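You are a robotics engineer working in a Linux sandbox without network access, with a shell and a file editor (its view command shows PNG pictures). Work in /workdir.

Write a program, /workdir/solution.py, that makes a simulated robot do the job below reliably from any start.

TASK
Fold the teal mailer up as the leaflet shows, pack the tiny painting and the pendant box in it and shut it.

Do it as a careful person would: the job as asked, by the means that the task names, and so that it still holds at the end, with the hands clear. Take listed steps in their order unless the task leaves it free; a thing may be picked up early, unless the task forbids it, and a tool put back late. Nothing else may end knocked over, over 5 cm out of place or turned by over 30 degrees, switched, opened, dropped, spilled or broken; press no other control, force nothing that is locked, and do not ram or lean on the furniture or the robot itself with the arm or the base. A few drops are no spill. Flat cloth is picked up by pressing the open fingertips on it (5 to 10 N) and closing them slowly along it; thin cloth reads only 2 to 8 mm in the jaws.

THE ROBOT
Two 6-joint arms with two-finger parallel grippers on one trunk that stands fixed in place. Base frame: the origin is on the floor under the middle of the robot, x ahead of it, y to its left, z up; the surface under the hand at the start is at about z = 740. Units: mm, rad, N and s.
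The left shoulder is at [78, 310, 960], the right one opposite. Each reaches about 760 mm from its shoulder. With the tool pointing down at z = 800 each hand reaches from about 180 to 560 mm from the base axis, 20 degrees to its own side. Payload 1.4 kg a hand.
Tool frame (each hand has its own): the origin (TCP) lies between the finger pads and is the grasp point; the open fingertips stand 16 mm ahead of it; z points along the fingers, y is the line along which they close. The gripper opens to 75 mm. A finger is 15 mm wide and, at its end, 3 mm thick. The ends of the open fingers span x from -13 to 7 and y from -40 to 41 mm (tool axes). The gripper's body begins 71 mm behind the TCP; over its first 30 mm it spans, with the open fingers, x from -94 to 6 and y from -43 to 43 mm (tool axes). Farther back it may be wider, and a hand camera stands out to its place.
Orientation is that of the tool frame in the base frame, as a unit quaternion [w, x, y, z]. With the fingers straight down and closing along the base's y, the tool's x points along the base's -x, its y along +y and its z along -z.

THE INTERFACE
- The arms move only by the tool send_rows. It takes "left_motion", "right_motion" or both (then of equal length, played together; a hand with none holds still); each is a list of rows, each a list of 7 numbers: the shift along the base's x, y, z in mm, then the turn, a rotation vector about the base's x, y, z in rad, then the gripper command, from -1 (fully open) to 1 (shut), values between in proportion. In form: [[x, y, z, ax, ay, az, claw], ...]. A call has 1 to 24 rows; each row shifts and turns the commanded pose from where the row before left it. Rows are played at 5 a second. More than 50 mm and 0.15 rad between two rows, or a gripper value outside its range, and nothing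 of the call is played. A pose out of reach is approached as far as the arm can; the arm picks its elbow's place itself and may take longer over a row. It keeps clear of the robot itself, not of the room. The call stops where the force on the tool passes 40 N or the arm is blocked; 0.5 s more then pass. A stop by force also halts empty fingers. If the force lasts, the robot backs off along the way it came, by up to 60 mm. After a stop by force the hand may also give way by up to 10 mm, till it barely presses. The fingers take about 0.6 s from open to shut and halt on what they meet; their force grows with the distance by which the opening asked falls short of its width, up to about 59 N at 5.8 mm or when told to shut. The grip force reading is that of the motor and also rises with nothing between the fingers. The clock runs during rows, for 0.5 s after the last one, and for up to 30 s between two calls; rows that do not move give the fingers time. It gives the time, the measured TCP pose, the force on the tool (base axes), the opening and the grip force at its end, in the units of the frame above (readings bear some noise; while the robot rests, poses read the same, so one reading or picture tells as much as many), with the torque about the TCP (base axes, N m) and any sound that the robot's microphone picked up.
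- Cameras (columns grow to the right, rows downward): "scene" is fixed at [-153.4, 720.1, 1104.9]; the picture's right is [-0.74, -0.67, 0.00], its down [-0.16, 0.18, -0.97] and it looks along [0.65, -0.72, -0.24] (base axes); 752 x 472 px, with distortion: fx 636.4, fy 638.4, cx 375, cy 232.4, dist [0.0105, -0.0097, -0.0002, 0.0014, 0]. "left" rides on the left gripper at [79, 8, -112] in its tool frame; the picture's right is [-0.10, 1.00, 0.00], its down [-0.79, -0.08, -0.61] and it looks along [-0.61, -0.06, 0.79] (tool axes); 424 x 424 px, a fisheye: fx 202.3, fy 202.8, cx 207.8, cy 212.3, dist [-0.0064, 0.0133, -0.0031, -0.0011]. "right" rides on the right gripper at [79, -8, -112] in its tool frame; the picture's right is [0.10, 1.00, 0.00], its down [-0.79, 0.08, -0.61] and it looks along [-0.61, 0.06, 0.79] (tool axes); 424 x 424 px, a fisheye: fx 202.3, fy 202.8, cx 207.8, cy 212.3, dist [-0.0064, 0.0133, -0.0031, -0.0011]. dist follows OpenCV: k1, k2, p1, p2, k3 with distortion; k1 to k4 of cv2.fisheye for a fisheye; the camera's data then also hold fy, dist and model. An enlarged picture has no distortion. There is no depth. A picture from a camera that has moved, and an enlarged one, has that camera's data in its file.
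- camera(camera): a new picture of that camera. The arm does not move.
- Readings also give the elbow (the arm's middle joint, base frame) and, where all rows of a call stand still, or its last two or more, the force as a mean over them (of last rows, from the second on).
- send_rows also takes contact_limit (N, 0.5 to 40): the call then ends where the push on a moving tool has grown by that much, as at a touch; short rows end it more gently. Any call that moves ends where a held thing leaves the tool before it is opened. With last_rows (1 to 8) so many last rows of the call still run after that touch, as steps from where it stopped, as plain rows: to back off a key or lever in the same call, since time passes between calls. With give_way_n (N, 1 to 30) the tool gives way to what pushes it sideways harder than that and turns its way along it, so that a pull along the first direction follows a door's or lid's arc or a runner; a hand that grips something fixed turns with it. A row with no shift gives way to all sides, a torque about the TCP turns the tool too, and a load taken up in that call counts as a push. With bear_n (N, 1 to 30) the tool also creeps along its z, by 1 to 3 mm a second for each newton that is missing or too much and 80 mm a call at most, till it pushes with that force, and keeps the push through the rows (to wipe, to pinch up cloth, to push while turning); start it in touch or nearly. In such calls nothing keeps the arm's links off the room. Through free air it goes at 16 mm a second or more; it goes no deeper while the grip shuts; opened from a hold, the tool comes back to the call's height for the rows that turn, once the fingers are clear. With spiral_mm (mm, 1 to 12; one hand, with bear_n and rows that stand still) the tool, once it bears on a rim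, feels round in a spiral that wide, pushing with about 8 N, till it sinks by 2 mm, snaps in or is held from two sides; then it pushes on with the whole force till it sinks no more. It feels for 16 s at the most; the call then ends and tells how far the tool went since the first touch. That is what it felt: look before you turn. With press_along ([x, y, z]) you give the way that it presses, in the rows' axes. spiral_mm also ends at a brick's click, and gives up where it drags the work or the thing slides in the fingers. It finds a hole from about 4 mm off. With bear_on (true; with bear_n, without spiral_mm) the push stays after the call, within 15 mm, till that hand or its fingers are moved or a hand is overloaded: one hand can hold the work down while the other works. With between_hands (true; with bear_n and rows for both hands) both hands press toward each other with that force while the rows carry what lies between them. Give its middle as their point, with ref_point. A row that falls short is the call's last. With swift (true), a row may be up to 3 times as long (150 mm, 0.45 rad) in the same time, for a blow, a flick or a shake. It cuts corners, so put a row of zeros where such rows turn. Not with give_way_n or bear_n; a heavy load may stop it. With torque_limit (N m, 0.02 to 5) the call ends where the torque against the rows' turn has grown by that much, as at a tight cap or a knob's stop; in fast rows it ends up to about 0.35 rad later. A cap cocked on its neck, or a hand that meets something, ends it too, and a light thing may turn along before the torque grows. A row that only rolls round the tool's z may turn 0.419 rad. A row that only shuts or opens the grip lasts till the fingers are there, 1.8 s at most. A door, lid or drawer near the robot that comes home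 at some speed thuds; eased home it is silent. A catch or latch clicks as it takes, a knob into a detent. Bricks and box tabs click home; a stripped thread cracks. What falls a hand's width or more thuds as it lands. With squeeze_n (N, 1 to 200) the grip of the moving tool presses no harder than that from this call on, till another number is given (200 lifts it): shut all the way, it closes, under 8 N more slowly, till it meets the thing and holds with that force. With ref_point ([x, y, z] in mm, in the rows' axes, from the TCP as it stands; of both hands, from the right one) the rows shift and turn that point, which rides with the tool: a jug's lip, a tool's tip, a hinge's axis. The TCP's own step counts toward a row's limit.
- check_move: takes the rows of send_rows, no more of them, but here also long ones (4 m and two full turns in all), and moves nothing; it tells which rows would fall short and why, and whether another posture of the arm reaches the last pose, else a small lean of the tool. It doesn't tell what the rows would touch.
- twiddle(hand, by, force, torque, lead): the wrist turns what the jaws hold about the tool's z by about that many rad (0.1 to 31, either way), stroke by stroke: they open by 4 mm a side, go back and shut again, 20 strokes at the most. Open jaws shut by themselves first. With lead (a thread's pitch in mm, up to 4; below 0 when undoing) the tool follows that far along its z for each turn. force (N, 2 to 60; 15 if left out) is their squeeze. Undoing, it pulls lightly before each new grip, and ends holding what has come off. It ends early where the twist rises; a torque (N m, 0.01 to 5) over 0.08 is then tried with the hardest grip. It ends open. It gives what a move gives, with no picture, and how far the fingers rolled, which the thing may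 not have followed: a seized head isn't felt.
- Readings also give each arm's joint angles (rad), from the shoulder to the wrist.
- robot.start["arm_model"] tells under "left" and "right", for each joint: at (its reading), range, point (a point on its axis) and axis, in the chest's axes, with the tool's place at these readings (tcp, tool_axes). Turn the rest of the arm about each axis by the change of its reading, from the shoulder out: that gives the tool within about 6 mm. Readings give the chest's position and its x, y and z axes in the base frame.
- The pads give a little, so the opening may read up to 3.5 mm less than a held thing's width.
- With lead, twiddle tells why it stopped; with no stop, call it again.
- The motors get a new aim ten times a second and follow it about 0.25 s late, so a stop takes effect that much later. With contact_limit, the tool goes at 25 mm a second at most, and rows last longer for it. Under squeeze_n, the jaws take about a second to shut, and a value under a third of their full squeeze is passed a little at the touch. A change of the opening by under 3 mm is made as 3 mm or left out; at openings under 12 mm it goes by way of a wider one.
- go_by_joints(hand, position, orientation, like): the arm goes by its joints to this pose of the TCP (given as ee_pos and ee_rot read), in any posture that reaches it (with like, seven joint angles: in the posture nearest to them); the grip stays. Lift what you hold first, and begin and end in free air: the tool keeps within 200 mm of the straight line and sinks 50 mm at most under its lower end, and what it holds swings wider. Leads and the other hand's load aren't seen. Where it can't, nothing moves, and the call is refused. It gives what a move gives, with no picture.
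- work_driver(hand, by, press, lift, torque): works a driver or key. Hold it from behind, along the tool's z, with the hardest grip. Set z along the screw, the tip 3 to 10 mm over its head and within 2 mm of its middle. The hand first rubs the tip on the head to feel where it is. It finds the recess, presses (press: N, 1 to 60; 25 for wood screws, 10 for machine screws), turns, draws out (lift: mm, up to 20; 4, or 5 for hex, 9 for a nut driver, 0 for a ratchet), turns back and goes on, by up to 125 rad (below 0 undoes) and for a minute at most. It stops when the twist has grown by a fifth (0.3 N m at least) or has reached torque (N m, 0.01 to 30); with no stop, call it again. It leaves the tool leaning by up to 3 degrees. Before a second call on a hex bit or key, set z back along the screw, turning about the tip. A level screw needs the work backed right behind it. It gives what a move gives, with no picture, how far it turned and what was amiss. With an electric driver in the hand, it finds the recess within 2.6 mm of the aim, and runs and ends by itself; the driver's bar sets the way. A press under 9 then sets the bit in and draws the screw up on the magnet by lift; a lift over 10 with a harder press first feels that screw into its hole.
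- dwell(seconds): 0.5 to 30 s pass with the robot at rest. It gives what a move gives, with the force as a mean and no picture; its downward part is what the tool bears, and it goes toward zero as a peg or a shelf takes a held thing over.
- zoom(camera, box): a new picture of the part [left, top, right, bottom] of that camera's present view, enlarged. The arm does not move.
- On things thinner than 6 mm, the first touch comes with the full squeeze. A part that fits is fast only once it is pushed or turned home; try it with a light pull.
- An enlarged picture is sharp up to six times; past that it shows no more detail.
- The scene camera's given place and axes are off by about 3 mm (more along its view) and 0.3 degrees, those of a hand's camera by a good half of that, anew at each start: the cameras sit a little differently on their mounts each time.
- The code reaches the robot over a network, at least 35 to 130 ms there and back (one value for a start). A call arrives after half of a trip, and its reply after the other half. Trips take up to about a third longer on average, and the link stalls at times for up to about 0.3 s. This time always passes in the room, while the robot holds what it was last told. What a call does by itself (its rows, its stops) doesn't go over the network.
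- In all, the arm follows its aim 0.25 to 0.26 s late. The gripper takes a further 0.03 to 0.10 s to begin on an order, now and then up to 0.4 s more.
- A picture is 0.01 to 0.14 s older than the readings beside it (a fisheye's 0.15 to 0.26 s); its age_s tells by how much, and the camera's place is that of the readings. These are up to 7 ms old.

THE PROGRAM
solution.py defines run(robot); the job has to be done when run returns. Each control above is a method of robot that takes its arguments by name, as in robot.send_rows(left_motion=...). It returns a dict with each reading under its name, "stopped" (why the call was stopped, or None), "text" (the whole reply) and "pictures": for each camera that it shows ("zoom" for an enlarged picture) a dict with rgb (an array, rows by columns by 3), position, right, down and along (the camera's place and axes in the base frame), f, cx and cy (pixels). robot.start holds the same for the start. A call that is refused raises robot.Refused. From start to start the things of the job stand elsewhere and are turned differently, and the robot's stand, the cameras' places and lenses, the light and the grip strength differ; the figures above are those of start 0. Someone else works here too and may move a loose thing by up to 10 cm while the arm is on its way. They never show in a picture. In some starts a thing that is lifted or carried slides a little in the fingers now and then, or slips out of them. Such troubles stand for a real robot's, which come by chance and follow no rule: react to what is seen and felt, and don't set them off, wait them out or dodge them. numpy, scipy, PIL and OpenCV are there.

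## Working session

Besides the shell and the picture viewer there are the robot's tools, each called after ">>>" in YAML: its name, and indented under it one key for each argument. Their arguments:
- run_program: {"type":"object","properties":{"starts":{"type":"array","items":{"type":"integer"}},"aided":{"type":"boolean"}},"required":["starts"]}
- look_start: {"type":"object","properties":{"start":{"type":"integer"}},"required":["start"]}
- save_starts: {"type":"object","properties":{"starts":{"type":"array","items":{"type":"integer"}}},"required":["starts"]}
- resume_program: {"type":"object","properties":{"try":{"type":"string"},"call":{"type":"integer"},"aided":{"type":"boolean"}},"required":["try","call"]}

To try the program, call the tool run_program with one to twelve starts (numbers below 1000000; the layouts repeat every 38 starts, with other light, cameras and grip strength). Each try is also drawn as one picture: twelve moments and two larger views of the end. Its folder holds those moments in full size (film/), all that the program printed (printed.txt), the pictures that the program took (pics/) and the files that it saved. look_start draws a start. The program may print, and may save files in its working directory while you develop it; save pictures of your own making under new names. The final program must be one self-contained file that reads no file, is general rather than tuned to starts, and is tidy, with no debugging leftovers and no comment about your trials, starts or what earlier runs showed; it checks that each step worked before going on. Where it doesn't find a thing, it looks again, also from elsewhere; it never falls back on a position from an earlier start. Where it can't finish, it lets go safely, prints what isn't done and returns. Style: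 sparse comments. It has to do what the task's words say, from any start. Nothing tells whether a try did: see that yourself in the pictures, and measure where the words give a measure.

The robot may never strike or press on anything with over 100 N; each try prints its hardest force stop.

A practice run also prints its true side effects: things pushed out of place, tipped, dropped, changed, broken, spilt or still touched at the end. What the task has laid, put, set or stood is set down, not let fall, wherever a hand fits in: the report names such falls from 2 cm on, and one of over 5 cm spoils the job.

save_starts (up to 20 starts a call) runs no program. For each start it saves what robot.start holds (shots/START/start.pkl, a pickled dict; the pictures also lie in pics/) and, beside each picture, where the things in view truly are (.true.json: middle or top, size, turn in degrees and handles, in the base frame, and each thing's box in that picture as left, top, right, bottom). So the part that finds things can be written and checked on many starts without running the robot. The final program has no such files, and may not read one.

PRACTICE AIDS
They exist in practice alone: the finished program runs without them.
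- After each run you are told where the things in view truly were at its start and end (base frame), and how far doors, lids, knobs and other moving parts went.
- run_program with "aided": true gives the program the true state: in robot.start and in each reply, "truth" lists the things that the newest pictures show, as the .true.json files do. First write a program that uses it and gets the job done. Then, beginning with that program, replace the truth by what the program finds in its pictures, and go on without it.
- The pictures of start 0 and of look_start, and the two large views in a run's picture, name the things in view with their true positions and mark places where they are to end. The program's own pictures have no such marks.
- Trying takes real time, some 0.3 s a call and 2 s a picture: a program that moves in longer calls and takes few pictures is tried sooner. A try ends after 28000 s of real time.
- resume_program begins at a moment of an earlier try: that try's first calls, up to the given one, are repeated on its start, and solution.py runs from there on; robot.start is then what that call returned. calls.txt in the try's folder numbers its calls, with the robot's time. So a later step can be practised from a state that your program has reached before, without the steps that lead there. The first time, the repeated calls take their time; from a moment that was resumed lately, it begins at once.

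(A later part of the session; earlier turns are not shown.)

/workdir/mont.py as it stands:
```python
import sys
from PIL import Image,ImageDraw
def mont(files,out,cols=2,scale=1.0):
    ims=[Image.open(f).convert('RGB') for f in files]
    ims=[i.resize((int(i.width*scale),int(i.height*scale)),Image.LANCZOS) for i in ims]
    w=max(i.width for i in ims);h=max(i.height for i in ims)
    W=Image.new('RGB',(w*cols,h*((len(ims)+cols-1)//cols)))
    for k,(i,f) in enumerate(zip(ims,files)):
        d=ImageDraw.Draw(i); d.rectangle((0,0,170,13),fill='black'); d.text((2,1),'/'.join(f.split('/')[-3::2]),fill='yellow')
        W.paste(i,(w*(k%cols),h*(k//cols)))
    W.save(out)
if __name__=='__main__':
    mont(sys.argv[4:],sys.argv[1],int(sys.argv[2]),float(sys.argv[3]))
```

```bash
cd /workdir && cat parts/50_hand.py parts/60_job.py parts/65_goods.py parts/70_drag.py
```

```text
# ---------------------------------------------------------------- hands at the mailer

class Hand:
    """An arm at work in the mailer's frame, which is mirrored in x if `flip` is -1."""

    def __init__(self, job, arm, flip):
        self.job, self.arm, self.flip = job, arm, flip

    def axes(self):
        return self.job.mailer.axes * (self.flip, 1, 1)

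    def to_room(self, pose):
        axes = self.axes()
        R = axes @ pose.R * (1, self.flip, 1)
        return Pose(self.job.mailer.origin + axes @ pose.p, R, pose.width, axes @ pose.force)

    def from_room(self, pose):
        axes = self.axes().T
        R = axes @ pose.R * (1, self.flip, 1)
        return Pose(axes @ (pose.p - self.job.mailer.origin), R, pose.width, axes @ pose.force)

    def goal(self):
        return self.from_room(self.arm.goal())

    def pose(self):
        return self.from_room(self.arm.pose())

    def spot(self, name, x, y, gap=0.0, bent=None):
        """A point of the flat blank, `gap` outside its panel, as that lies now or when bent to an angle."""
        mailer = self.job.mailer if bent is None else self.job.mailer.but({name: bent})
        return (mailer.spot(name, self.flip * x, y, gap) - mailer.origin) @ self.axes()

    def own(self, name):
        """The name of a panel on this hand's side."""
        return name, self.flip

    def go(self, *poses, **options):
        go({self: poses}, **options)

    def follow(self, poses, **options):
        follow({self: poses}, **options)

    def hover(self, *poses, **options):
        """A straight move that ends in free air."""
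        self.go(*poses, **options)
        self.arm.trim()

    def fly(self, pose):
        self.job.body.swing({self.arm: self.to_room(pose)})


def in_room(paths):
    return {hand.arm: [hand.to_room(pose) for pose in poses] for hand, poses in paths.items()}


def go(keys, **options):
    next(iter(keys)).job.body.move(in_room(keys), **options)


def follow(paths, **options):
    next(iter(paths)).job.body.play(in_room(paths), **options)


def at(x, y, z, R, width=0.0, force=NONE):
    return Pose(vec(x, y, z), R, width, force)


def by_finger(p, R, width, side, force=NONE):
    """The pose that puts one fingertip, the one toward `side`, at p."""
    return Pose(p - np.sign(R[:, 1] @ side) * width / 2 * R[:, 1], R, width, force)


def shifted(pose, by=NONE, width=None, force=NONE):
    return Pose(pose.p + by, pose.R, pose.width if width is None else width, force)


def drawn_back(pose, distance, width):
    return shifted(pose, -distance * pose.R[:, 2], width)


def swung(pose, centre, axis, degrees):
    R = turn(axis, degrees)
    return pose._replace(p=centre + R @ (pose.p - centre), R=R @ pose.R)


def on_wall(outward, hinge, radius, angle, gap):
    """A point `gap` outside a wall that is raised by `angle`."""
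    along, out = outward * cos(angle) + Z * sin(angle), outward * sin(angle) - Z * cos(angle)
    return hinge * outward + CARD / 2 * Z + radius * along + gap * out


def sided(arm, p, horn, azimuth, lean, width=0.0):
    """A pose in the room, given as for the right arm and mirrored for the left."""
    s = -arm.side
    return Pose(p * vec(1, s, 1), tool(s * horn, s * azimuth, lean), width)


# ---------------------------------------------------------------- what is known of the table

class Job:
    def __init__(self, robot):
        self.body = Body(robot)
        self.eyes = Eyes(robot, self.body)
        self.mailer = self.table = self.main = self.other = None
        self.items = {}

    def stand_back(self):
        self.body.swing({arm: sided(arm, vec(380, -300, 940), 0, 180, 25) for arm in self.body.arms})

    def survey(self):
        """Look the table over, and calibrate both arms on the flat blank."""
        body, eyes = self.body, self.eyes
        shots = list(eyes.first_shots)
        for _ in range(3):
            self.stand_back()
            shots += eyes.hand_shots()
            blank = eyes.find_blank(shots)
            shots.append(eyes.scene_shot(blank.middle, 600))
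            target = np.clip(blank.middle, (360, -60, TABLE), (440, 60, TABLE))
            for azimuth, lean, distance, spin, aside in [
                    (-170, 45, 170, -40, 80), (-125, 5, 110, -80, 90), (-100, 25, 110, -80, 20),
                    (-100, 60, 170, -80, 0), (-100, 60, 170, 0, 0), (-100, 45, 110, 40, 0),
                    (-125, 45, 170, 80, 0), (-150, 45, 240, 80, 70)]:
                goals = {}
                for arm in body.arms:
                    pose = sided(arm, -aside * Y, azimuth + 180 + spin, azimuth, lean)
                    goals[arm] = pose._replace(p=target + pose.p - distance * pose.R[:, 2])
                body.swing(goals)
                shots += eyes.hand_shots()
            shots.append(eyes.scene_shot(blank.middle, 600))
            self.mailer, support = eyes.calibrate(shots, blank)
            if support >= 7:
                break
            shots = []
        else:
            raise Trouble('the flat mailer was not found')
        views = [eyes.view(shot, self.mailer.origin) for shot in shots if shot.arm]
        self.table = Table(views, self.mailer)
        self.items = {name: find_item(name, views, self.open_table()) for name in GOODS}
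        self.stand_back()

    def open_table(self):
        return ((distance_to(footprint(self.mailer)) > 15) & (self.table.room > 20)
                & (GRID[..., 0] > self.table.edge + 10))

    def look(self, creases=()):
        """Measure the mailer's place and creases; those that have just been bent come with a guess."""
        guess = self.mailer.but(dict(creases))
        target = guess.origin + guess.axes @ vec(0, 40, 40)
        shots = [*self.eyes.hand_shots(), self.eyes.scene_shot(target, 520)]
        views = [self.eyes.view(shot, target) for shot in shots]
        self.mailer = fit_mailer(views, guess, list(dict(creases)))
        self.note('look', shots, guess, creases)  #D

    def note(self, *args):  #D
        pass  #D

    def peek(self, tag):  #D
        pass  #D


# ---------------------------------------------------------------- handling the goods

GOODS_SQUEEZE = 10
Way = namedtuple('Way', 'lean skew roll back', defaults=(0, 0, 0))
PACKING_WAYS = [Way(30)]
ALL_WAYS = [Way(lean, skew, roll, back) for lean in range(0, 60, 5) for skew in (0, 12, -12, 24, -24)
            for roll in (0, 8, -8) for back in (0, 18)]


def has_room(job, arm, pose, margin=0.08):
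    q, reach = arm.joints(pose)
    centres, radii = arm_balls(arm.side, q + arm.error[:6])
    return (reach > margin and np.all(centres[1:, 2] - radii[1:] > TABLE + 3) and platform_gap(centres, radii) > 10
            and np.all(job.table.to_leaflet(centres) > radii + 5))


def item_grip(item, way, width=FULL_WIDTH):
    """Fingers across the item's short side, with the horn toward its yaw and the wrist leant back from there."""
    azimuth, foot = item.yaw + way.skew, 7 * sin(way.lean)
    p = item.p - way.back * heading(item.yaw) + foot * heading(azimuth) + (2.5 + foot + 30 * abs(sin(way.roll))) * Z
    return Pose(p, turn(heading(azimuth), way.roll) @ tool(azimuth, azimuth + 180, way.lean), width)


def above_item(item, way):
    return drawn_back(shifted(item_grip(item, way), 25 * Z), 45, FULL_WIDTH)


def choose_grip(job, arm, item, ways):
    """The plainest grip that the arm can reach: the item with its yaw from that end, and the way."""
    def cost(choice):
        item, way = choice
        return abs(way.lean - 30) + abs(item.yaw) / 4 + 3 * abs(way.skew) + 8 * abs(way.roll) + 2 * way.back

    choices = [(item._replace(yaw=wrap(item.yaw + half)), way) for half in (0, 180) for way in ways]
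    return next((choice for choice in sorted(choices, key=cost)
                 if has_room(job, arm, item_grip(*choice)) and arm.reach(above_item(*choice)) > 0.03), None)


def spot_item(job, name, near=None):
    """Look for an item: round a place, then from farther back all over the table."""
    for attempt in range(3):
        allowed = job.open_table()
        if attempt == 0 and near is not None:
            allowed &= np.linalg.norm(GRID - near, axis=-1) < 150
        else:
            x, y = (380, -300) if attempt < 2 else (420, -120)
            job.body.swing({arm: sided(arm, vec(x, y, 940), 0, 180, 25) for arm in job.body.arms})
        item = find_item(name, [job.eyes.view(shot, job.mailer.origin) for shot in job.eyes.hand_shots()], allowed)
        job.note('item', name, item)  #D
        if item:
            job.items[name] = item
            return item
    raise Trouble(f'the {name} was not found')


def holds(arm, name):
    return -7 < arm.opening - GOODS[name][1] < 14


def pick_up(job, arm, name, ways):
    """Grip an item in one of these ways and lift it a little. Gives the way, or None if none is in reach."""
    body = job.body
    item = job.items[name] or spot_item(job, name)
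    for _ in range(6):
        choice = choose_grip(job, arm, item, ways)
        if not choice:
            return None
        before, way = choice
        body.swing({arm: above_item(before, way)})
        item = spot_item(job, name, before.p)
        item = item._replace(yaw=before.yaw + wrap(item.yaw - before.yaw, 180))
        grip = item_grip(item, way)
        if norm(item.p - before.p) > 20 or abs(item.yaw - before.yaw) > 20 or not has_room(job, arm, grip, 0.02):
            continue
        body.move({arm: [shifted(grip, 30 * Z), grip]}, step=10, rows=3)
        body.move({arm: [shifted(grip, width=0)]}, rows=7, squeeze_n=GOODS_SQUEEZE)
        job.peek('gripped %s %.1f' % (way, arm.opening))  #D
        if holds(arm, name):
            body.move({arm: [shifted(grip, 18 * Z, 0)]}, rows=4)
            if holds(arm, name):
                return way
        body.move({arm: [grip, above_item(item, way)]}, rows=3)
        item = spot_item(job, name, item.p)
    raise Trouble(f'the {name} could not be picked up')


def parking_place(job, arm, name):
    """A place to the arm's side that the folding leaves alone."""
    others = [item.p for item in job.items.values() if item and item.name != name]
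    to_blank = distance_to(footprint(job.mailer))

    def room(p):
        column, row = np.rint(cells(p)).astype(int)
        gaps = [to_blank[row, column] - 45, job.table.to_leaflet(p[None])[0] - 20, *(norm(p - q) - 50 for q in others)]
        return min(*gaps, 70) - norm(p[:2] - (520, 400 * arm.side)) / 4

    return max((vec(x, y * arm.side, TABLE) for x in range(400, 580, 20) for y in range(380, 460, 20)), key=room)


def goods_arms(job):
    """Each item with the arm on its side."""
    names = sorted(GOODS, key=lambda name: -(job.items[name] or spot_item(job, name)).p[1])
    return list(zip(job.body.arms, names))


def park(job, arm, name):
    """Set an item aside, lengthwise to the arm."""
    for _ in range(4):
        way = pick_up(job, arm, name, ALL_WAYS)
        if not way:
            raise Trouble(f'the {name} is out of reach')
        parked = Item(name, parking_place(job, arm, name), 0)
        place = item_grip(parked, way, 0)
        job.body.move({arm: [shifted(place, 18 * Z)]}, step=15)
        carried = holds(arm, name)
        job.body.move({arm: [place]}, rows=5)
        job.body.move({arm: [shifted(place, width=FULL_WIDTH)]}, rows=4)
        job.body.move({arm: [above_item(parked, way)]})
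        if norm(spot_item(job, name, parked.p if carried else None).p - parked.p) < 30:
            return
    raise Trouble(f'the {name} could not be moved aside')


def clear_table(job):
    for arm, name in goods_arms(job):
        park(job, arm, name)
    job.stand_back()


# ---------------------------------------------------------------- laying the blank ready

# A nook is an inward corner of the blank's outline: where a fingertip sits in it, and the way out of it.
Nook = namedtuple('Nook', 'p out')
NOOKS = {'notch': (0, -107, -90), 'front': (140, -60.5, -45), 'back': (140, 60.5, 45), 'wing': (97, 117.5, 20),
         'tuck': (77.5, 218, 37)}
NOOK_PAIRS = [[Nook(vec(s * x, y, 0), heading(out) * (s, 1, 1)) for s, (x, y, out) in ((-side, NOOKS[a]), (side, NOOKS[b]))]
              for a, b in [('wing', 'wing'), ('front', 'back'), ('front', 'wing'), ('front', 'tuck'), ('notch', 'back'),
                           ('notch', 'wing'), ('notch', 'tuck')] for side in (1, -1)][1:]
BLANK_RIM = np.concatenate([points for points, _ in ROUGH_RIMS.values()])


def blank_at(middle, yaw):
    x, y, _ = middle - 65 * heading(yaw + 90)
    return Mailer({'x': x, 'y': y, 'yaw': yaw})


def blanks_between(a, b, count):
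    return [blank_at(a.middle + t * (b.middle - a.middle), a['yaw'] + t * wrap(b['yaw'] - a['yaw']))
            for t in np.linspace(0, 1, count)]


def nook_pose(arm, blank, nook, toward, lean, gap, height, force=NONE):
    """Shut fingertips in a nook of the blank, facing the other hand's."""
    p = blank.origin + blank.axes @ (nook.p + gap * nook.out) + (height + 6 * sin(lean)) * Z
    horn = bearing(blank.axes @ toward) + 90 * arm.side
    return Pose(p, tool(horn, bearing(arm_base(arm.side) - p), lean), 0.0, force)


def drag_hold(job, start, end):
    """For each arm a nook, the direction to the other's and the tool's lean with which to drag, or None."""
    blanks = blanks_between(start, end, 4)
    gaps = [job.table.to_leaflet(blank.origin + BLANK_RIM @ blank.axes.T).min() for blank in blanks]
    if min(gaps[1:]) < min(gaps[0], 12):
        return None

    def fits(arm, nook, toward, lean):
        poses = [nook_pose(arm, blank, nook, toward, lean, 10, 0) for blank in blanks]
        return (all(pose.p[0] > job.table.edge + 18 and has_room(job, arm, pose, 0.15) for pose in poses)
                and all(arm.reach(shifted(poses[i], 45 * Z)) > 0.05 for i in (0, -1)))

    holds = []
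    for a, b in NOOK_PAIRS:
        if (blanks[1].axes @ (a.p - b.p))[1] < 0:
            a, b = b, a
        spread = min((blank.axes @ (a.p - b.p))[1] for blank in blanks)
        if spread > max(140, 0.5 * norm(a.p - b.p)):
            hold = {}
            for arm, nook, toward in zip(job.body.arms, (a, b), (unit(b.p - a.p), unit(a.p - b.p))):
                hold[arm] = nook, toward, next((lean for lean in (0, 7, 14, 21) if fits(arm, nook, toward, lean)), None)
            leans = [lean for *_, lean in hold.values()]
            if None not in leans:
                holds.append((max(leans) - spread / 20, hold))
    return min(holds, key=lambda item: item[0])[1] if holds else None


def drag(job, end, hold):
    """Cage the blank between two fingertips that slide on the table."""
    body, press, squeeze = job.body, 3.5, 1.5
    count = int(max(norm(end.middle - job.mailer.middle) / 10, abs(wrap(end['yaw'] - job.mailer['yaw'])) / 3)) + 2
    blanks = blanks_between(job.mailer, end, count)

    def poses(blank, gap, height, down=0.0, inward=0.0):
        return {arm: [nook_pose(arm, blank, *way, gap, height, inward * blank.axes @ way[1] - down * Z)]
                for arm, way in hold.items()}

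    for key, rows in ((14, 12), 3), ((13, 0, press), 3), ((0, 0, press, squeeze), 4):
        body.move(poses(blanks[0], *key), rows=rows)
    paths = {arm: [poses(blank, 0, 0, press, squeeze)[arm][0] for blank in blanks] for arm in hold}
    body.play({arm: [b._replace(force=b.force + 0.8 * press * unit(b.p - a.p + 1e-6)) for a, b in zip(path, path[1:])]
               for arm, path in paths.items()})
    job.note('tips', *(np.rint(end.axes.T @ (arm.pose().p - arm.goal().p)) for arm in hold))  #D
    for key in (6, 0, 0.5), (10, 8), (14, 45):
        body.move(poses(end, *key), rows=2)
    job.mailer = end


def work_distance(job, reach_behind):
    """How far from the robot to fold: on the table, and clear of the leaflet."""
    leaflet = GRID[(job.table.room == 0) & (np.abs(GRID[..., 1]) < 150)][:, 0].min()
    return max(min(395, leaflet - reach_behind), job.table.edge + 85)


def next_drag(job, goal):
    """Where to drag the blank next, and how: if possible so that one more drag reaches the goal."""
    blank = job.mailer

    def distance(other):
        return norm(other.middle - goal.middle) / 4 + abs(other['yaw'] - goal['yaw'])

    middles = [goal.middle + dx * X for dx in (0, -30, 30, 60)] + [(goal.middle + blank.middle) / 2, blank.middle]
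    ends = [blank_at(middle, yaw) for middle in middles for yaw in ramp(blank['yaw'], goal['yaw'], 12)]
    second_best = None
    for end in sorted(ends, key=distance):
        hold = distance(end) < distance(blank) - 3 and drag_hold(job, blank, end)
        if hold:
            if distance(end) < 1 or drag_hold(job, end, goal):
                return end, hold
            second_best = second_best or (end, hold)
    if not second_best:
        raise Trouble('no way was found to drag the flat mailer')
    return second_best


def lay_blank(job):
    """Drag the blank till it lies before the robot with its lid to one side."""
    job.look()
    for _ in range(8):
        blank = job.mailer
        goal = blank_at(vec(work_distance(job, 232), 0, TABLE), 180 * round(blank['yaw'] / 180))
        if norm(blank.middle - goal.middle) < 15 and abs(blank['yaw'] - goal['yaw']) < 5:
            flip = 1 if goal['yaw'] % 360 else -1
            job.main, job.other = (Hand(job, arm, flip) for arm in job.body.arms[::-flip])
            return
        end, hold = next_drag(job, goal)
        job.body.swing({arm: nook_pose(arm, blank, *way, 14, 45) for arm, way in hold.items()})
        job.look()
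        if norm(job.mailer.middle - blank.middle) < 10 and abs(job.mailer['yaw'] - blank['yaw']) < 4:
            job.note('drag to', np.rint([end['x'], end['y'], end['yaw']]), [(*way[0].p[:2].tolist(), way[2]) for way in hold.values()])  #D
            drag(job, end, hold)
            job.look()
    raise Trouble('the flat mailer could not be laid ready')
```

```bash
cd /workdir && cat parts/75_walls.py parts/80_sides.py parts/85_shut.py parts/90_run.py
```

```text
# ---------------------------------------------------------------- back and front walls
# The lid lies to the main hand's side, and the hands' x points to the robot.
# Card springs back, so each crease is bent well past its angle and held there for a while.

def hold_down(hand, x, y, R, force, height):
    hand.fly(at(x, y, height, R))
    hand.go(at(x, y, 18, R), rows=5)
    hand.go(at(x, y, 5, R, force=-force * Z), rows=4)


def lift_lid_end(job):
    """Drag the tuck's end upward by friction, which leaves the lid standing off the table."""
    main, other = job.main, job.other
    R = tool(180, 90, 5)

    def edge(y, z, force=NONE):
        return by_finger(vec(0, y, z), R, FULL_WIDTH, Y, force)

    for push in 6, 7.5, 9, 9:
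        main.fly(edge(280, 40))
        job.look()
        hold_down(other, 0, -20, tool(180, -85, 55), 1.7 * push, 60)
        main.hover(edge(280, 12), rows=3)
        main.go(edge(279, 0, -0.7 * Z), edge(270.3, 0, vec(0, -2, -0.5)), rows=3)
        hold = other.goal()
        go({main: [edge(270.3, 0, vec(0, -0.7 * push, -0.5))],
            other: [shifted(hold, force=hold.force + 0.35 * push * Y)]}, rows=3)
        path = []
        for z in 0.3, 0.6, 1, 1.5, 2, 3, 4.5, 7, 10, 14, 19, 25, *range(32, 113, 8):
            y = np.interp(z, [0, 12, 32, 52, 72, 83, 93, 102, 112], [270.3, 269.8, 267.3, 262.5, 255.8, 251.8, 245.8, 239, 230])
            path.append(edge(y, z, -push * min(1, 0.7 + z / 60) * vec(0, cos(0.18 * z), sin(0.18 * z))))
        main.follow(path)
        job.peek('flicked')  #D
        top = main.pose().p + FULL_WIDTH / 2 * Y
        go({main: [edge(top[1] + 8, top[2] + 8)], other: [hold]}, rows=3)
        main.hover(edge(292, top[2]), rows=3)
        job.look({'lid': 8, 'back': 0, 'tuck': 0})
        if job.mailer.spot('tuck', 0, 270)[2] > TABLE + 14:
            return
        other.go(shifted(other.goal(), 55 * Z))
    raise Trouble('the lid could not be lifted')


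def fold_back(job):
    """Get under the lid, follow it down to the back wall and bend that over."""
    main = job.main
    low, flat = tool(180, 90, 55), tool(180, 90, 68)
    main.hover(at(0, 295, 25, low))
    main.go(at(0, 290, 7, low), at(0, 255, 7, low), rows=3)
    main.go(at(0, 245, 35, low), at(0, 225, 80, flat), at(0, 195, 118, flat), at(0, 165, 105, flat),
            at(0, 128, 42, flat), Pose(on_wall(Y, 54, 74, 24, 4), flat), step=20)
    job.peek('in')  #D
    path = [Pose(on_wall(Y, 54, np.interp(a, [28, 60], [74, 52]), a, 4), tool(180, 90, np.interp(a, [30, 140], [68, 15])))
            for a in range(28, 147, 6)]
    main.go(*path, step=15)
    main.go(Pose(on_wall(Y, 54, 52, 146, 4), path[-1].R, force=vec(0, -3, -4)), rows=4)
    job.peek('pressed')  #D
    job.body.wait(15)
    main.hover(*path[:3:-3], at(0, 140, 35, low), at(0, 230, 50, low))
    job.other.go(shifted(job.other.goal(), 55 * Z))
    job.other.hover(at(-30, -150, 40, tool(180, -90, 55)))
    job.look({'back': 80, 'lid': job.mailer['lid']})


def fold_front(job):
    """Rock the blank back by its tuck, get under the front wall and bend that over."""
    main, other = job.main, job.other
    R, low = tool(180, 0, 35), tool(180, -90, 55)
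    lean = job.mailer['back'] + job.mailer['lid'] + job.mailer['tuck'] - 90
    grip = Pose(main.spot('tuck', 0, 242), turn(X, lean) @ R)
    main.hover(at(40, 200, 240, tool(180, 40, 40), 60), drawn_back(grip, 70, 60))
    main.go(shifted(grip, width=60), rows=4)
    main.go(grip, rows=3, squeeze_n=25)
    rock = [swung(grip, 54 * Y, X, -a) for a in range(0, 25, 3)]
    main.go(*rock, step=12)
    job.peek('rocked')  #D
    other.go(at(-30, -135, 6, low), rows=3)
    other.go(at(-30, -101, 3, low), rows=4)
    main.go(*rock[:2:-1], step=12)
    main.go(shifted(rock[3], width=60), rows=3)
    main.go(drawn_back(rock[3], 70, 60), at(190, 40, 240, R))
    main.hover(at(170, 10, 130, tool(180, -5, 35)))
    job.look({'front': 8, 'back': job.mailer['back']})
    hold_down(main, 5, 12, tool(180, -5, 35), 16, 70)
    hold, path = main.goal(), []
    for a in range(8, 143, 4):
        push = np.interp(a, [8, 25, 125, 140], [1.5, 3, 2.5, 5]) * vec(0, sin(a), cos(a))
        path.append(Pose(on_wall(-Y, 54, 47, a, 4) - 25 * X, low, force=push))
    follow({other: path, main: [shifted(hold, force=hold.force - pose.force[1] / 2 * Y) for pose in path]})
    job.peek('pressed')  #D
    job.body.wait(15)
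    follow({other: [shifted(pose) for pose in path[:10:-4]] + [at(-25, -110, 60, low)], main: [hold]})
    other.hover(at(0, -230, 120, tool(180, -90, 30)))
    main.hover(shifted(hold, 95 * Z))
    job.look({'front': 80, 'back': job.mailer['back']})


def turn_round(job):
    """Take the front wall, turn the mailer to face the robot and hold it there."""
    main, start, R = job.main, job.mailer, tool(180, 0, 40)
    grip = Pose(main.spot('front', 35, -86), turn(X, 90 - start['front']) @ R)
    main.hover(shifted(grip, 45 * Z, 40))
    main.go(shifted(grip, width=40), rows=4)
    main.go(grip, rows=3, squeeze_n=45)
    end = {'x': work_distance(job, 215) + 15, 'y': 0, 'yaw': start['yaw'] + wrap(-90 - start['yaw'])}
    path = []
    for t in np.linspace(0, 1, 25)[1:]:
        job.mailer = start.but({name: start[name] + t * (end[name] - start[name]) for name in end})
        path.append(main.to_room(shifted(grip, 3 * Z)))
    job.body.play({main.arm: path})
    job.other.flip = -main.flip
    main.go(Pose(main.spot('front', 35, -86, bent=88), turn(X, 2) @ R, force=-6 * Z), rows=3)
    job.look({'front': 88, 'back': start['back']})


def leave_front(hand):
    grip = hand.pose()._replace(R=hand.goal().R, width=30)
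    hand.go(grip, rows=3)
    hand.hover(shifted(grip, vec(45, 0, 70)), at(200, -60, 130, tool(180, 0, 40)))


# ---------------------------------------------------------------- ears and side walls
# The mailer faces the robot, and each hand's x points to its own side.

def fold_ears(hand):
    """Sweep this side's ears inward."""
    job = hand.job
    for name, y, azimuths in (hand.own('back ear'), 73, (5, -40)), (hand.own('front ear'), -73, (-45, -15)):
        path = []
        for a in range(-30, 150, 8):
            azimuth = np.interp(a, [0, 135], azimuths)
            path.append(Pose(hand.spot(name, 119, y, 7, a), tool(azimuth + 90, azimuth, 55)))
        hand.hover(shifted(path[0], vec(70, 0, 45)))
        hand.go(path[0], rows=3)
        hand.go(*path, step=12)
        job.peek('ear')  #D
        job.body.wait(10)
        hand.hover(*path[:10:-3], shifted(path[10], vec(60, 0, 30)), step=12)
        job.look({name: 78})


def leaning(out, front):
    """Fingers that close across the side wall, the wrist leant outward and toward the robot."""
    return turn(Y, out) @ tool(90, -90, front)


def astride(x, z, out, width, force=(0, 0)):
    """Fingers on both sides of the side wall, the inner one at x and z."""
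    return by_finger(vec(x, -10, z), leaning(out, 35), width, -X, vec(force[0], 0, force[1]))


def raise_side(hand, holder, lift):
    """While the holder lifts the mailer, get under this side's flaps and stand them up."""
    R, hold = leaning(50, 10), holder.goal()
    hand.hover(at(245, -15, 70, R))
    hand.go(at(240, -15, 14, R), rows=3)
    holder.follow(lift)
    hand.job.peek('lifted')  #D
    hand.go(at(190, -15, 16, R), rows=3)
    path = [Pose(on_wall(X, 88.3, 102, a, 5) - 15 * Y,
                 leaning(np.interp(a, [20, 90], [50, 40]), np.interp(a, [20, 70], [10, 35]))) for a in range(20, 93, 6)]
    go({holder: [hold], hand: path[:1]}, rows=5)
    hand.job.peek('side 20')  #D
    hand.go(*path, step=12)
    hand.job.peek('side 92')  #D


def roll_side(hand, width):
    """Roll the inner wall over the top of the outer one till it is level."""
    hand.follow([astride(85 - 39 * sin(a) + 4 * cos(a), 60 + 39 * cos(a) + 4 * sin(a), 40 - 19 * a / 90,
                         min(width, 1.6 * a), (-1.8 * cos(a), -1.8 * sin(a))) for a in np.arange(0, 91, 7.5)])
    hand.job.peek('rolled')  #D


def clasp(hand):
    """Pinch both of this side's ears and wipe them down, which stands the long walls upright."""
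    R = leaning(0, 50)
    hand.hover(at(110, -10, 100, R, 40), at(90, 17, 70, R, 40))
    hand.go(at(90, 17, 28, R, 40), rows=4)
    hand.go(at(85, 17, 28, R), rows=8, squeeze_n=6)
    hand.job.peek('clasp')  #D
    hand.go(at(85, 16, 24, R, force=-4 * Z), at(85, 15, 12, R, force=-5 * Z), rows=4)
    hand.job.peek('wiped')  #D
    hand.go(at(85, 15, 13, R, force=-Z), rows=3)
    hand.go(hand.goal(), rows=4, squeeze_n=45)
    hand.go(hand.pose()._replace(R=R, width=0, force=-5 * Z), rows=3)
    hand.job.look({'front': 90, 'back': 90, hand.own('front ear'): 90, hand.own('back ear'): 90})


def pinch_side(hand):
    """Lead the inner wall down, and pinch it against the outer one at the floor."""
    R, down = leaning(-2, 35), (0, -1)
    hand.go(astride(47, 55, 17, 50, down), astride(48, 46, 13, 49, down), step=3)
    hand.go(astride(52, 20, 0, 42, down), step=5)
    hand.go(astride(55, 6, -2, 42, (0, -2)), step=4)
    hand.job.peek('floor')  #D
    hand.go(astride(62, 6, -2, 30, down), step=3, squeeze_n=40)
    hand.go(at(85, -10, 6, R, force=-Z), rows=8)
    hand.job.peek('pinched')  #D
    hand.go(at(85, -10, 6, R), rows=4, squeeze_n=4)
    hand.go(at(85, -10, 8, R, 24), rows=4)
    hand.hover(at(85, -30, 90, R, 24), rows=4)


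def press_middle(hand):
    R = tool(90, -90, 25)
    hand.go(at(84, -5, 85, R), at(84, -5, 66, R), rows=3)
    for force in 3, 10, 18:
        hand.go(at(84, -5, 62, R, force=-force * Z), rows=3)
    hand.hover(at(84, -5, 90, R), rows=4)


def press_edge(hand):
    R = tool(180, -15, 55)
    hand.hover(at(95, -20, 100, R))
    hand.go(at(73, -5, 72, R), rows=3)
    for force in 5, 12:
        hand.go(at(73, -5, 61, R, force=-force * Z), rows=4)
    hand.go(at(73, -5, 64, R), rows=3)
    hand.hover(at(90, -20, 100, R), rows=3)


def side_angles(hand, outer, top, inner):
    return {hand.own('outer'): outer, hand.own('top'): top, hand.own('inner'): inner}


def on_lid(length, lean, gap=0.0, x=0.0):
    """A point `gap` outside the lid, which leans in from the upright by `lean`."""
    return vec(x, 54 - length * sin(lean) + gap * cos(lean), 60.5 + length * cos(lean) + gap * sin(lean))


def hold_side(hand):
    R = leaning(0, 35)
    hand.hover(at(85, -30, 95, R, 34))
    hand.go(at(85, -8, 50, R, 34), at(85, -8, 25, R, 34), rows=3)
    hand.go(at(85, -8, 25, R), rows=4, squeeze_n=30)
    hand.go(at(85, -8, 25, R, force=-6 * Z), rows=3)
    hand.job.look()


def leave_side(hand):
    grip = hand.pose()._replace(R=hand.goal().R, width=0)
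    hand.go(grip, rows=3)
    hand.go(grip._replace(width=30), rows=4)
    hand.hover(at(85, -10, 95, grip.R, 30), at(170, -60, 130, tool(180, 0, 40), 30))


def bend_lid_back(hand):
    """Take the lid's wings out of the side walls' way."""
    job, R = hand.job, tool(115, -65, 58)
    start = job.mailer['lid'] + job.mailer['back'] - 90
    before = Pose(on_lid(82, start, -25, 60), R)
    hand.hover(shifted(before, vec(50, -40, 0)), before)
    hand.go(*(Pose(on_lid(82, lean, -3, 60), R) for lean in ramp(start, -36, 6)), step=12)
    job.peek('lid back')  #D
    job.body.wait(5)
    hand.hover(Pose(on_lid(82, 0, -25, 60), R), at(200, -40, 150, leaning(30, 20)))
    job.look({'lid': -3})


def close_side(hand, holder, pivot, tilt):
    job, hold = hand.job, holder.goal()
    raise_side(hand, holder, [swung(shifted(hold), pivot * X, Y, a) for a in np.linspace(0, tilt, 5)])
    roll_side(hand, 66)
    hand.go(astride(47, 60, 19, 52, (0, -1)), step=3)
    pinch_side(hand)
    job.look(side_angles(hand, 90, 80, 99))
    press_edge(hand)
    job.look(side_angles(hand, 90, 90, 90))


def fold_far_ears(job):
    fold_ears(job.other)


def clasp_far_ears(job):
    clasp(job.other)
    leave_front(job.main)
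    job.look({'front': 90, 'back': 90})


def fold_near_ears(job):
    bend_lid_back(job.main)
    fold_ears(job.main)


def close_first_side(job):
    close_side(job.main, job.other, 214, 8)


def change_sides(job):
    leave_side(job.other)
    job.look({job.other.own('front ear'): 80, job.other.own('back ear'): 80, 'front': 90, 'back': 90})
    hold_side(job.main)


def close_second_side(job):
    close_side(job.other, job.main, 90, 12)
    leave_side(job.main)


# ---------------------------------------------------------------- packing and shutting

def pack(job):
    """Set the goods side by side in the mailer."""
    body = job.body
    job.stand_back()
    for arm, name in goods_arms(job):
        way = pick_up(job, arm, name, PACKING_WAYS)
        if not way:
            park(job, arm, name)
            way = pick_up(job, arm, name, PACKING_WAYS)
        job.look()
        mailer = job.mailer
        inside = Item(name, mailer.origin + mailer.axes @ vec(-31 * arm.side, 4, CARD), mailer['yaw'] + 90)
        place = item_grip(inside, way, 0)
        lifted = arm.goal()
        beside = shifted(place, 24 * Z + mailer.axes @ vec(-140 * arm.side, -10, 0))
        body.move({arm: [beside._replace(p=vec(*beside.p[:2], lifted.p[2])), shifted(beside, 50 * Z),
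                         shifted(place, 74 * Z + mailer.axes @ (-10 * Y))]}, step=15)
        job.peek('over')  #D
        body.move({arm: [shifted(place, 30 * Z), place]}, step=8)
        width = GOODS[name][1] + 7
        body.move({arm: [shifted(place, width=width)]}, rows=4)
        job.peek('set')  #D
        body.move({arm: [drawn_back(shifted(place, 30 * Z), 60, width)]}, step=12)
        body.swing({arm: sided(arm, vec(350, -220, 900), 0, 180, 25)})
        job.look()


def wing_grip(lean, fold, force=NONE):
    """Fingers on a wing that is folded in by `fold`, with the lid leaning in by `lean`."""
    along, inward = vec(0, -sin(lean), cos(lean)), vec(0, -cos(lean), -sin(lean))
    out = X * cos(fold) + inward * sin(fold)
    R = tool_along(-along * cos(50) - out * sin(50), along * sin(50) - out * cos(50))
    return Pose(on_lid(58, lean, x=77) + 24 * out, R, force=force)


def tuck_grip(lean, angle):
    """Fingers on the tuck's end, which stands at `angle` from the upright."""
    out = vec(0, -sin(angle), cos(angle))
    R = tool_along(-out * cos(20) - X * sin(20), out * sin(20) - X * cos(20))
    return Pose(on_lid(104.5, lean, x=35) + 24 * out, R)


def crease_wings(job):
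    hands = job.main, job.other
    for key, rows in ((at(185, -10, 150, tool(180, 0, 50), 40), 1), (drawn_back(wing_grip(0, 0), 65, 40), 1),
                      (drawn_back(wing_grip(0, 0), 0, 40), 4)):
        go({hand: [key] for hand in hands}, rows=rows)
    go({hand: [wing_grip(0, 0)] for hand in hands}, rows=4, squeeze_n=4)
    job.peek('pinched')  #D
    before = 0, 0
    for folds, rows, seconds in ((20, 105), 16, 6), ((105, 45), 16, 6), ((58, 58), 8, 0.5):
        follow({hand: [wing_grip(0, fold, -2 * Z) for fold in np.linspace(a, b, rows)]
                for hand, a, b in zip(hands, before, folds)})
        job.peek('wings')  #D
        job.body.wait(seconds)
        before = folds
    job.mailer = job.mailer.but({('wing', 1): 57, ('wing', -1): 57})


def let_go(hand, distance):
    grip = hand.goal()
    hand.go(drawn_back(grip, 0, 30), rows=3)
    hand.hover(drawn_back(grip, distance, 30))


def crease_tuck(job):
    main, other = job.main, job.other
    let_go(main, 70)
    other.go(wing_grip(15, 58), rows=3)
    grip = tuck_grip(15, 15)
    main.hover(drawn_back(grip, 65, 40))
    main.go(drawn_back(grip, 0, 40), rows=4)
    main.go(grip, rows=3)
    job.peek('tuck held')  #D
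    for start, end, rows, seconds in ((15, 15), (-22, 80), 16, 8), ((-22, 80), (12, 72), 8, 0.5):
        way = np.linspace(start, end, rows)
        follow({main: [tuck_grip(*angles) for angles in way], other: [wing_grip(lean, 58) for lean, _ in way]})
        job.peek('tuck')  #D
        job.body.wait(seconds)
    let_go(main, 55)
    main.hover(at(170, -30, 190, tool(150, -20, 55), 30))
    other.follow([wing_grip(lean, 58, -3 * Z) for lean in (16, 20, 24, 27)])
    job.body.wait(4)
    other.go(wing_grip(15, 58), rows=3)
    let_go(other, 70)
    job.look({'lid': 8, 'tuck': 55, ('wing', 1): 57, ('wing', -1): 57})


def fork(x, y, z, width, force=(0, 0)):
    """Open fingers from the side: the lower one at x, for the wing; the upper one at y and z, for the tuck."""
    fingers = tool(90, -15, 56)[:, 2]
    R = tool_along(fingers, Y - fingers * fingers[1])
    down = -np.sign(R[2, 1]) * width * R[:, 1]
    return Pose(vec(x - down[0], y, z) + down / 2, R, width, vec(force[0], 0, force[1]))


def lower_lid(job):
    """Lead the lid down by the tuck's root while both wings are pushed inside the walls."""
    hands = job.main, job.other
    lean = job.mailer['lid'] + job.mailer['back'] - 90
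    _, y, z = on_lid(104.5, lean)

    def forked(lean, x=75, force=(-2, -2)):
        _, y, z = on_lid(104.5, lean)
        return fork(x, y - np.interp(lean, [10, 50], [14, -3]), z + np.interp(lean, [3, 20], [8, 3]),
                    np.interp(lean, [20, 52], [75, 55]), force)

    go({hand: [fork(150, y - 14, z + 30, FULL_WIDTH)] for hand in hands})
    go({hand: [fork(104, y - 14, z + 28, FULL_WIDTH)] for hand in hands}, step=12)
    for path in ([forked(a, 104, (0, -2)) for a in np.linspace(lean, 18, 7)],
                 [forked(18, x, (-2 * (104 - x) / 29, -2)) for x in np.linspace(100, 75, 7)],
                 [forked(a) for a in range(21, 52, 3)]):
        follow({hand: path for hand in hands})
        job.peek('forks')  #D
    go({hand: [shifted(hand.goal(), vec(22, 0, -4), force=-1.5 * Z)] for hand in hands}, rows=4)
    job.look({'lid': 45, 'tuck': 62, ('wing', 1): 88, ('wing', -1): 88})


def over_ridge(lean, bend, radius, tilt, force=(0, 0), above=0, wider=0):
    """Open fingers astride the crease between lid and tuck, the front one `radius` down the tuck."""
    across, outside = vec(0, cos(tilt), sin(tilt)), vec(0, cos(lean), sin(lean))
    angle, down = lean + bend, np.cross(across, X)
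    front = on_lid(104.5, lean, x=8) + radius * vec(0, -sin(angle), cos(angle)) + 2 * vec(0, cos(angle), sin(angle))
    width = (on_lid(0, lean, 2) - front) @ outside / (across @ outside)
    R = tool_along(down * cos(22) - X * sin(22), -X * cos(22) - down * sin(22))
    return Pose(front + width / 2 * across - (2 + above) * down, R, min(FULL_WIDTH, width + wider), vec(0, *force))


def tuck_in(job):
    """Bend the tuck under and lower it behind the front wall, while the other hand steadies the mailer."""
    main, other = job.main, job.other
    main.go(shifted(main.goal(), vec(55, 0, 12)), rows=3)
    main.hover(at(110, -15, 175, over_ridge(44, 62, 32, 0).R, 70), over_ridge(44, 62, 32, 0, above=40, wider=10))
    main.go(over_ridge(45, 62, 32, 0, (0, -1.5)), rows=4)
    other.hover(shifted(other.goal(), vec(60, 0, 10)), rows=3)
    job.look({'lid': 45, 'tuck': 62})
    R = tool(90, -10, 55)
    other.hover(at(125, -10, 85, R))
    other.go(at(83, -10, 72, R), at(83, -10, 64, R, force=-8 * Z), rows=4)
    job.look({'lid': 45, 'tuck': 62})
    for way in (np.linspace((45, 62), (47, 90), 7), np.linspace((47, 95), (50, 118), 6),
                np.linspace((52, 118), (60, 118), 5), np.linspace((62, 116), (70, 116), 5)):
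        main.follow([over_ridge(lean, bend, np.interp(lean, [58, 68], [36, 28]), np.interp(lean, [48, 68], [0, 22]),
                                (np.interp(bend, [62, 110], [0, 1.5]), -np.interp(bend, [62, 110], [1.5, 4])))
                     for lean, bend in way])
        job.peek('tucking')  #D
    main.go(over_ridge(70, 116, 28, 22, wider=30), over_ridge(70, 116, 28, 22, above=45, wider=30), rows=3)
    other.go(at(83, -10, 66, R), rows=3)
    other.hover(at(150, -10, 100, R))
    job.look({'lid': 65, 'tuck': 105})


def press_shut(job):
    main, R = job.main, tool(180, -20, 35)
    main.hover(Pose(on_lid(85, 65, 25), R))
    main.follow([Pose(on_lid(85, lean, 3), R, force=-np.interp(lean, [70, 90], [2, 8]) * Z) for lean in range(66, 93, 3)])
    job.body.wait(15)
    main.hover(at(30, -30, 120, R), rows=4)
    job.look({'lid': 90, 'tuck': 90})


# ---------------------------------------------------------------- the whole job

STAGES = [Job.survey, clear_table, lay_blank, lift_lid_end, fold_back, fold_front, turn_round, fold_far_ears,
          clasp_far_ears, fold_near_ears, close_first_side, change_sides, close_second_side, pack,
          crease_wings, crease_tuck, lower_lid, tuck_in, press_shut, Job.stand_back]
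```

```bash
cd /workdir && cat dev/drive.py lg.sh pic.py build.py solution.py
```

```text
"""dev driver: stage loop with logs, saved states and an optional truth feed"""
import sys, os, glob, pickle, traceback, shutil, importlib.util, numpy as np
import hook
from hook import log
NAMES={'front wall':'front','back wall':'back','lid':'lid','tuck flap':'tuck'}
for w,s in(('right',1),('left',-1)):
    NAMES.update({w+' '+a:(b,s) for a,b in(('front ear','front ear'),('back ear','back ear'),('outer wall','outer'),('wall top','top'),('inner wall','inner'),('lid wing','wing'))})
GOODS={'painting':'tiny painting','pendant box':'pendant box'}
def short(k): return k if isinstance(k,str) else {'front ear':'fe','back ear':'be','outer':'o','top':'t','inner':'i','wing':'w'}[k[0]]+'+-'[k[1]<0]
def true_values(R,off,since=0):
    m=R.truth['teal mailer']; v={'x':m['centre'][0]+off[0],'y':m['centre'][1]+off[1],'yaw':m['yaw']}
    v.update({NAMES[k[12:]]:t['now'] for k,t in R.truth.items() if 'now' in t and t['n']>=since}); return v,m
def key(r): return np.r_[r['time']/100,r['left_joint angles'],r['right_joint angles']]
def drive(robot,S,truth=False,stop=None,first=None):
    R=hook.Rec(robot); D=dict(off=np.zeros(3),shown={},looks=[]); shutil.copy(S.__file__,'src_used.py')
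    def hands(job):
        o=[]
        for h in(job.main,job.other):
            if h:
                p,g=h.pose(),h.goal(); o.append('%s%s e%s w%.0f'%(h.arm.name[0].upper(),np.rint(p.p).astype(int),np.rint(p.p-g.p).astype(int),p.width))
        return ' '.join(o)
    def changed(v):
        o=[]
        for k,a in v.items():
            if k not in('x','y','yaw') and abs(a-D['shown'].get(k,0))>1.5: o.append('%s=%.0f'%(short(k),a)); D['shown'][k]=a
        return ' '.join(o)
    def note(job,kind,*a):
        if kind=='look':
            shots,guess,creases=a; v,m=true_values(R,D['off'],R.n-len(shots)); e=job.mailer
            bad=' '.join('%s%+.0f'%(short(k),e[k]-t) for k,t in v.items() if k not in('x','y','yaw') and abs(e[k]-t)>3.5)
            log(R.n,'  look',[round(v[k]) for k in('x','y','yaw')],'t%d'%m['tilt'],changed(v),'| err %.1f %.1f %.1f'%(e['x']-v['x'],e['y']-v['y'],S.wrap(e['yaw']-v['yaw'])),bad)
            D['looks'].append(dict(n=R.n,stage=D['stage'],cams=[job.eyes.camera(s) for s in shots],guess=guess.values,creases=dict(creases),truth=v,tilt=m['tilt'],est=e.values,arms=[(x.side,x.link_angles()+x.error[:6],x.pose()[:3]) for x in job.body.arms]))
            pickle.dump(D['looks'],open('looks.pkl','wb'))
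            if truth: v['yaw']=e['yaw']+S.wrap(v['yaw']-e['yaw']); job.mailer=guess.but(v)
        elif kind=='item':
            name,it=a; t=R.truth[GOODS[name]]
            log(R.n,'  item',name,t['centre'],t['yaw'],'t%d'%t['tilt'],'| err',it and np.r_[(it.p-t['centre']-D['off'])[:2],S.wrap(it.yaw-t['yaw'],180)])
        else: log(R.n,'  ',kind,*a)
    def peek(job,tag):
        m=job.mailer; job.eyes.scene_shot(m.origin+m.axes@S.vec(0,40,40),480)
        if 'teal mailer' not in R.truth: return log(R.n,'  peek',tag,hands(job))
        v,t=true_values(R,D['off'],R.n); log(R.n,'  peek',tag,'d[%.0f %.0f %.0f] t%d'%(v['x']-m['x'],v['y']-m['y'],S.wrap(v['yaw']-m['yaw']),t['tilt']),changed(v),'|',hands(job))
    S.Job.note=note if 'truth' in robot.start else (lambda *a:None); S.Job.peek=peek
    names=[f.__name__ for f in S.STAGES]
    if robot.start['time']>0.5:
        K=key(robot.start); f=min(glob.glob('/workdir/runs/*/state_*.key.npy'),key=lambda f:(round(np.abs(np.load(f)-K).sum(),3),-os.path.getmtime(f)))
        job,D,R.n,nxt,R.truth=pickle.load(open(f.replace('.key.npy','.pkl'),'rb')); job.body.robot=job.eyes.robot=R; D['looks']=[]; i=names.index(first or nxt); log('resumed',f,np.abs(np.load(f)-K).sum())
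    else: job=S.Job(R); i=0
    try:
        for k in range(i,len(names)):
            D['stage']=names[k]; log(R.n,'==',names[k],'t=%.0f'%R.reading['time']); S.STAGES[k](job)
            if k==0 and 'teal mailer' in R.truth:
                m=R.truth['teal mailer']; D['off']=np.r_[job.mailer.origin[:2]-m['centre'][:2],0]; log('   offset',D['off'],'edge',job.table.edge)
                for n,it in job.items.items(): job.note('item',n,it)
            if names[k]==stop or k+1==len(names): break
            job.body.wait(0.5); job.body.robot=job.eyes.robot=None
            pickle.dump((job,D,R.n,names[k+1],R.truth),open('state_%d.pkl'%R.n,'wb')); np.save('state_%d.key.npy'%R.n,key(R.last)); job.body.robot=job.eyes.robot=R
        log('END',R.n,'t=%.0f'%R.reading['time'])
    except S.Trouble as e: log('TROUBLE',e,traceback.format_exc().splitlines()[-8:-1:2]); job.peek('trouble')
    except Exception: log('CRASH',traceback.format_exc()[-900:])
#!/bin/bash
# lg.sh RUN [from-stage] [to-stage]
for d in runs/$1*; do echo "#### $d"; grep -v "  item \|peek gripped" $d/log.txt | awk -v a="== ${2:-}" -v b="== ${3:-zzz}" 'index($0,b){exit} index($0,a){p=1} p' | sed 's/  */ /g; s/\[ /[/g' | cut -c1-${W:-150}; done
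"""pic.py RUNDIR cols scale call... -> /tmp/m.png, and the true angles known at those calls"""
import sys,glob; sys.path[:0]=['/workdir/dev']
import hook,drive,subprocess
d=glob.glob('runs/'+sys.argv[1]+'*')[0]; rec=hook.read(d); F=hook.files(d,rec); R={e[0]:e[3] for e in rec}; N=[int(a) for a in sys.argv[4:]]
for n in N: print(n,' '.join('%s=%.0f'%(drive.short(drive.NAMES[t['name'][12:]]),t['now']) for t in R[n].get('truth') or [] if 'now' in t))
subprocess.run(['python3','mont.py','/tmp/m.png',sys.argv[2],sys.argv[3]]+[F[n] for n in N])
import glob,re
s=''.join(open(f).read() for f in sorted(glob.glob('/workdir/parts/*.py')))
open('/workdir/src.py','w').write(s)
t='\n'.join(l for l in s.split('\n') if not l.endswith('#D')); t=re.sub(r'\n{4,}','\n\n\n',t); t=re.sub(r'\n\n\n(    \S)',r'\n\n\1',t)
open('/workdir/final.py','w').write(t)
import sys; sys.path[:0]=['/workdir/dev','/workdir']
import src, drive
def run(robot): drive.drive(robot,src,truth=True)
```

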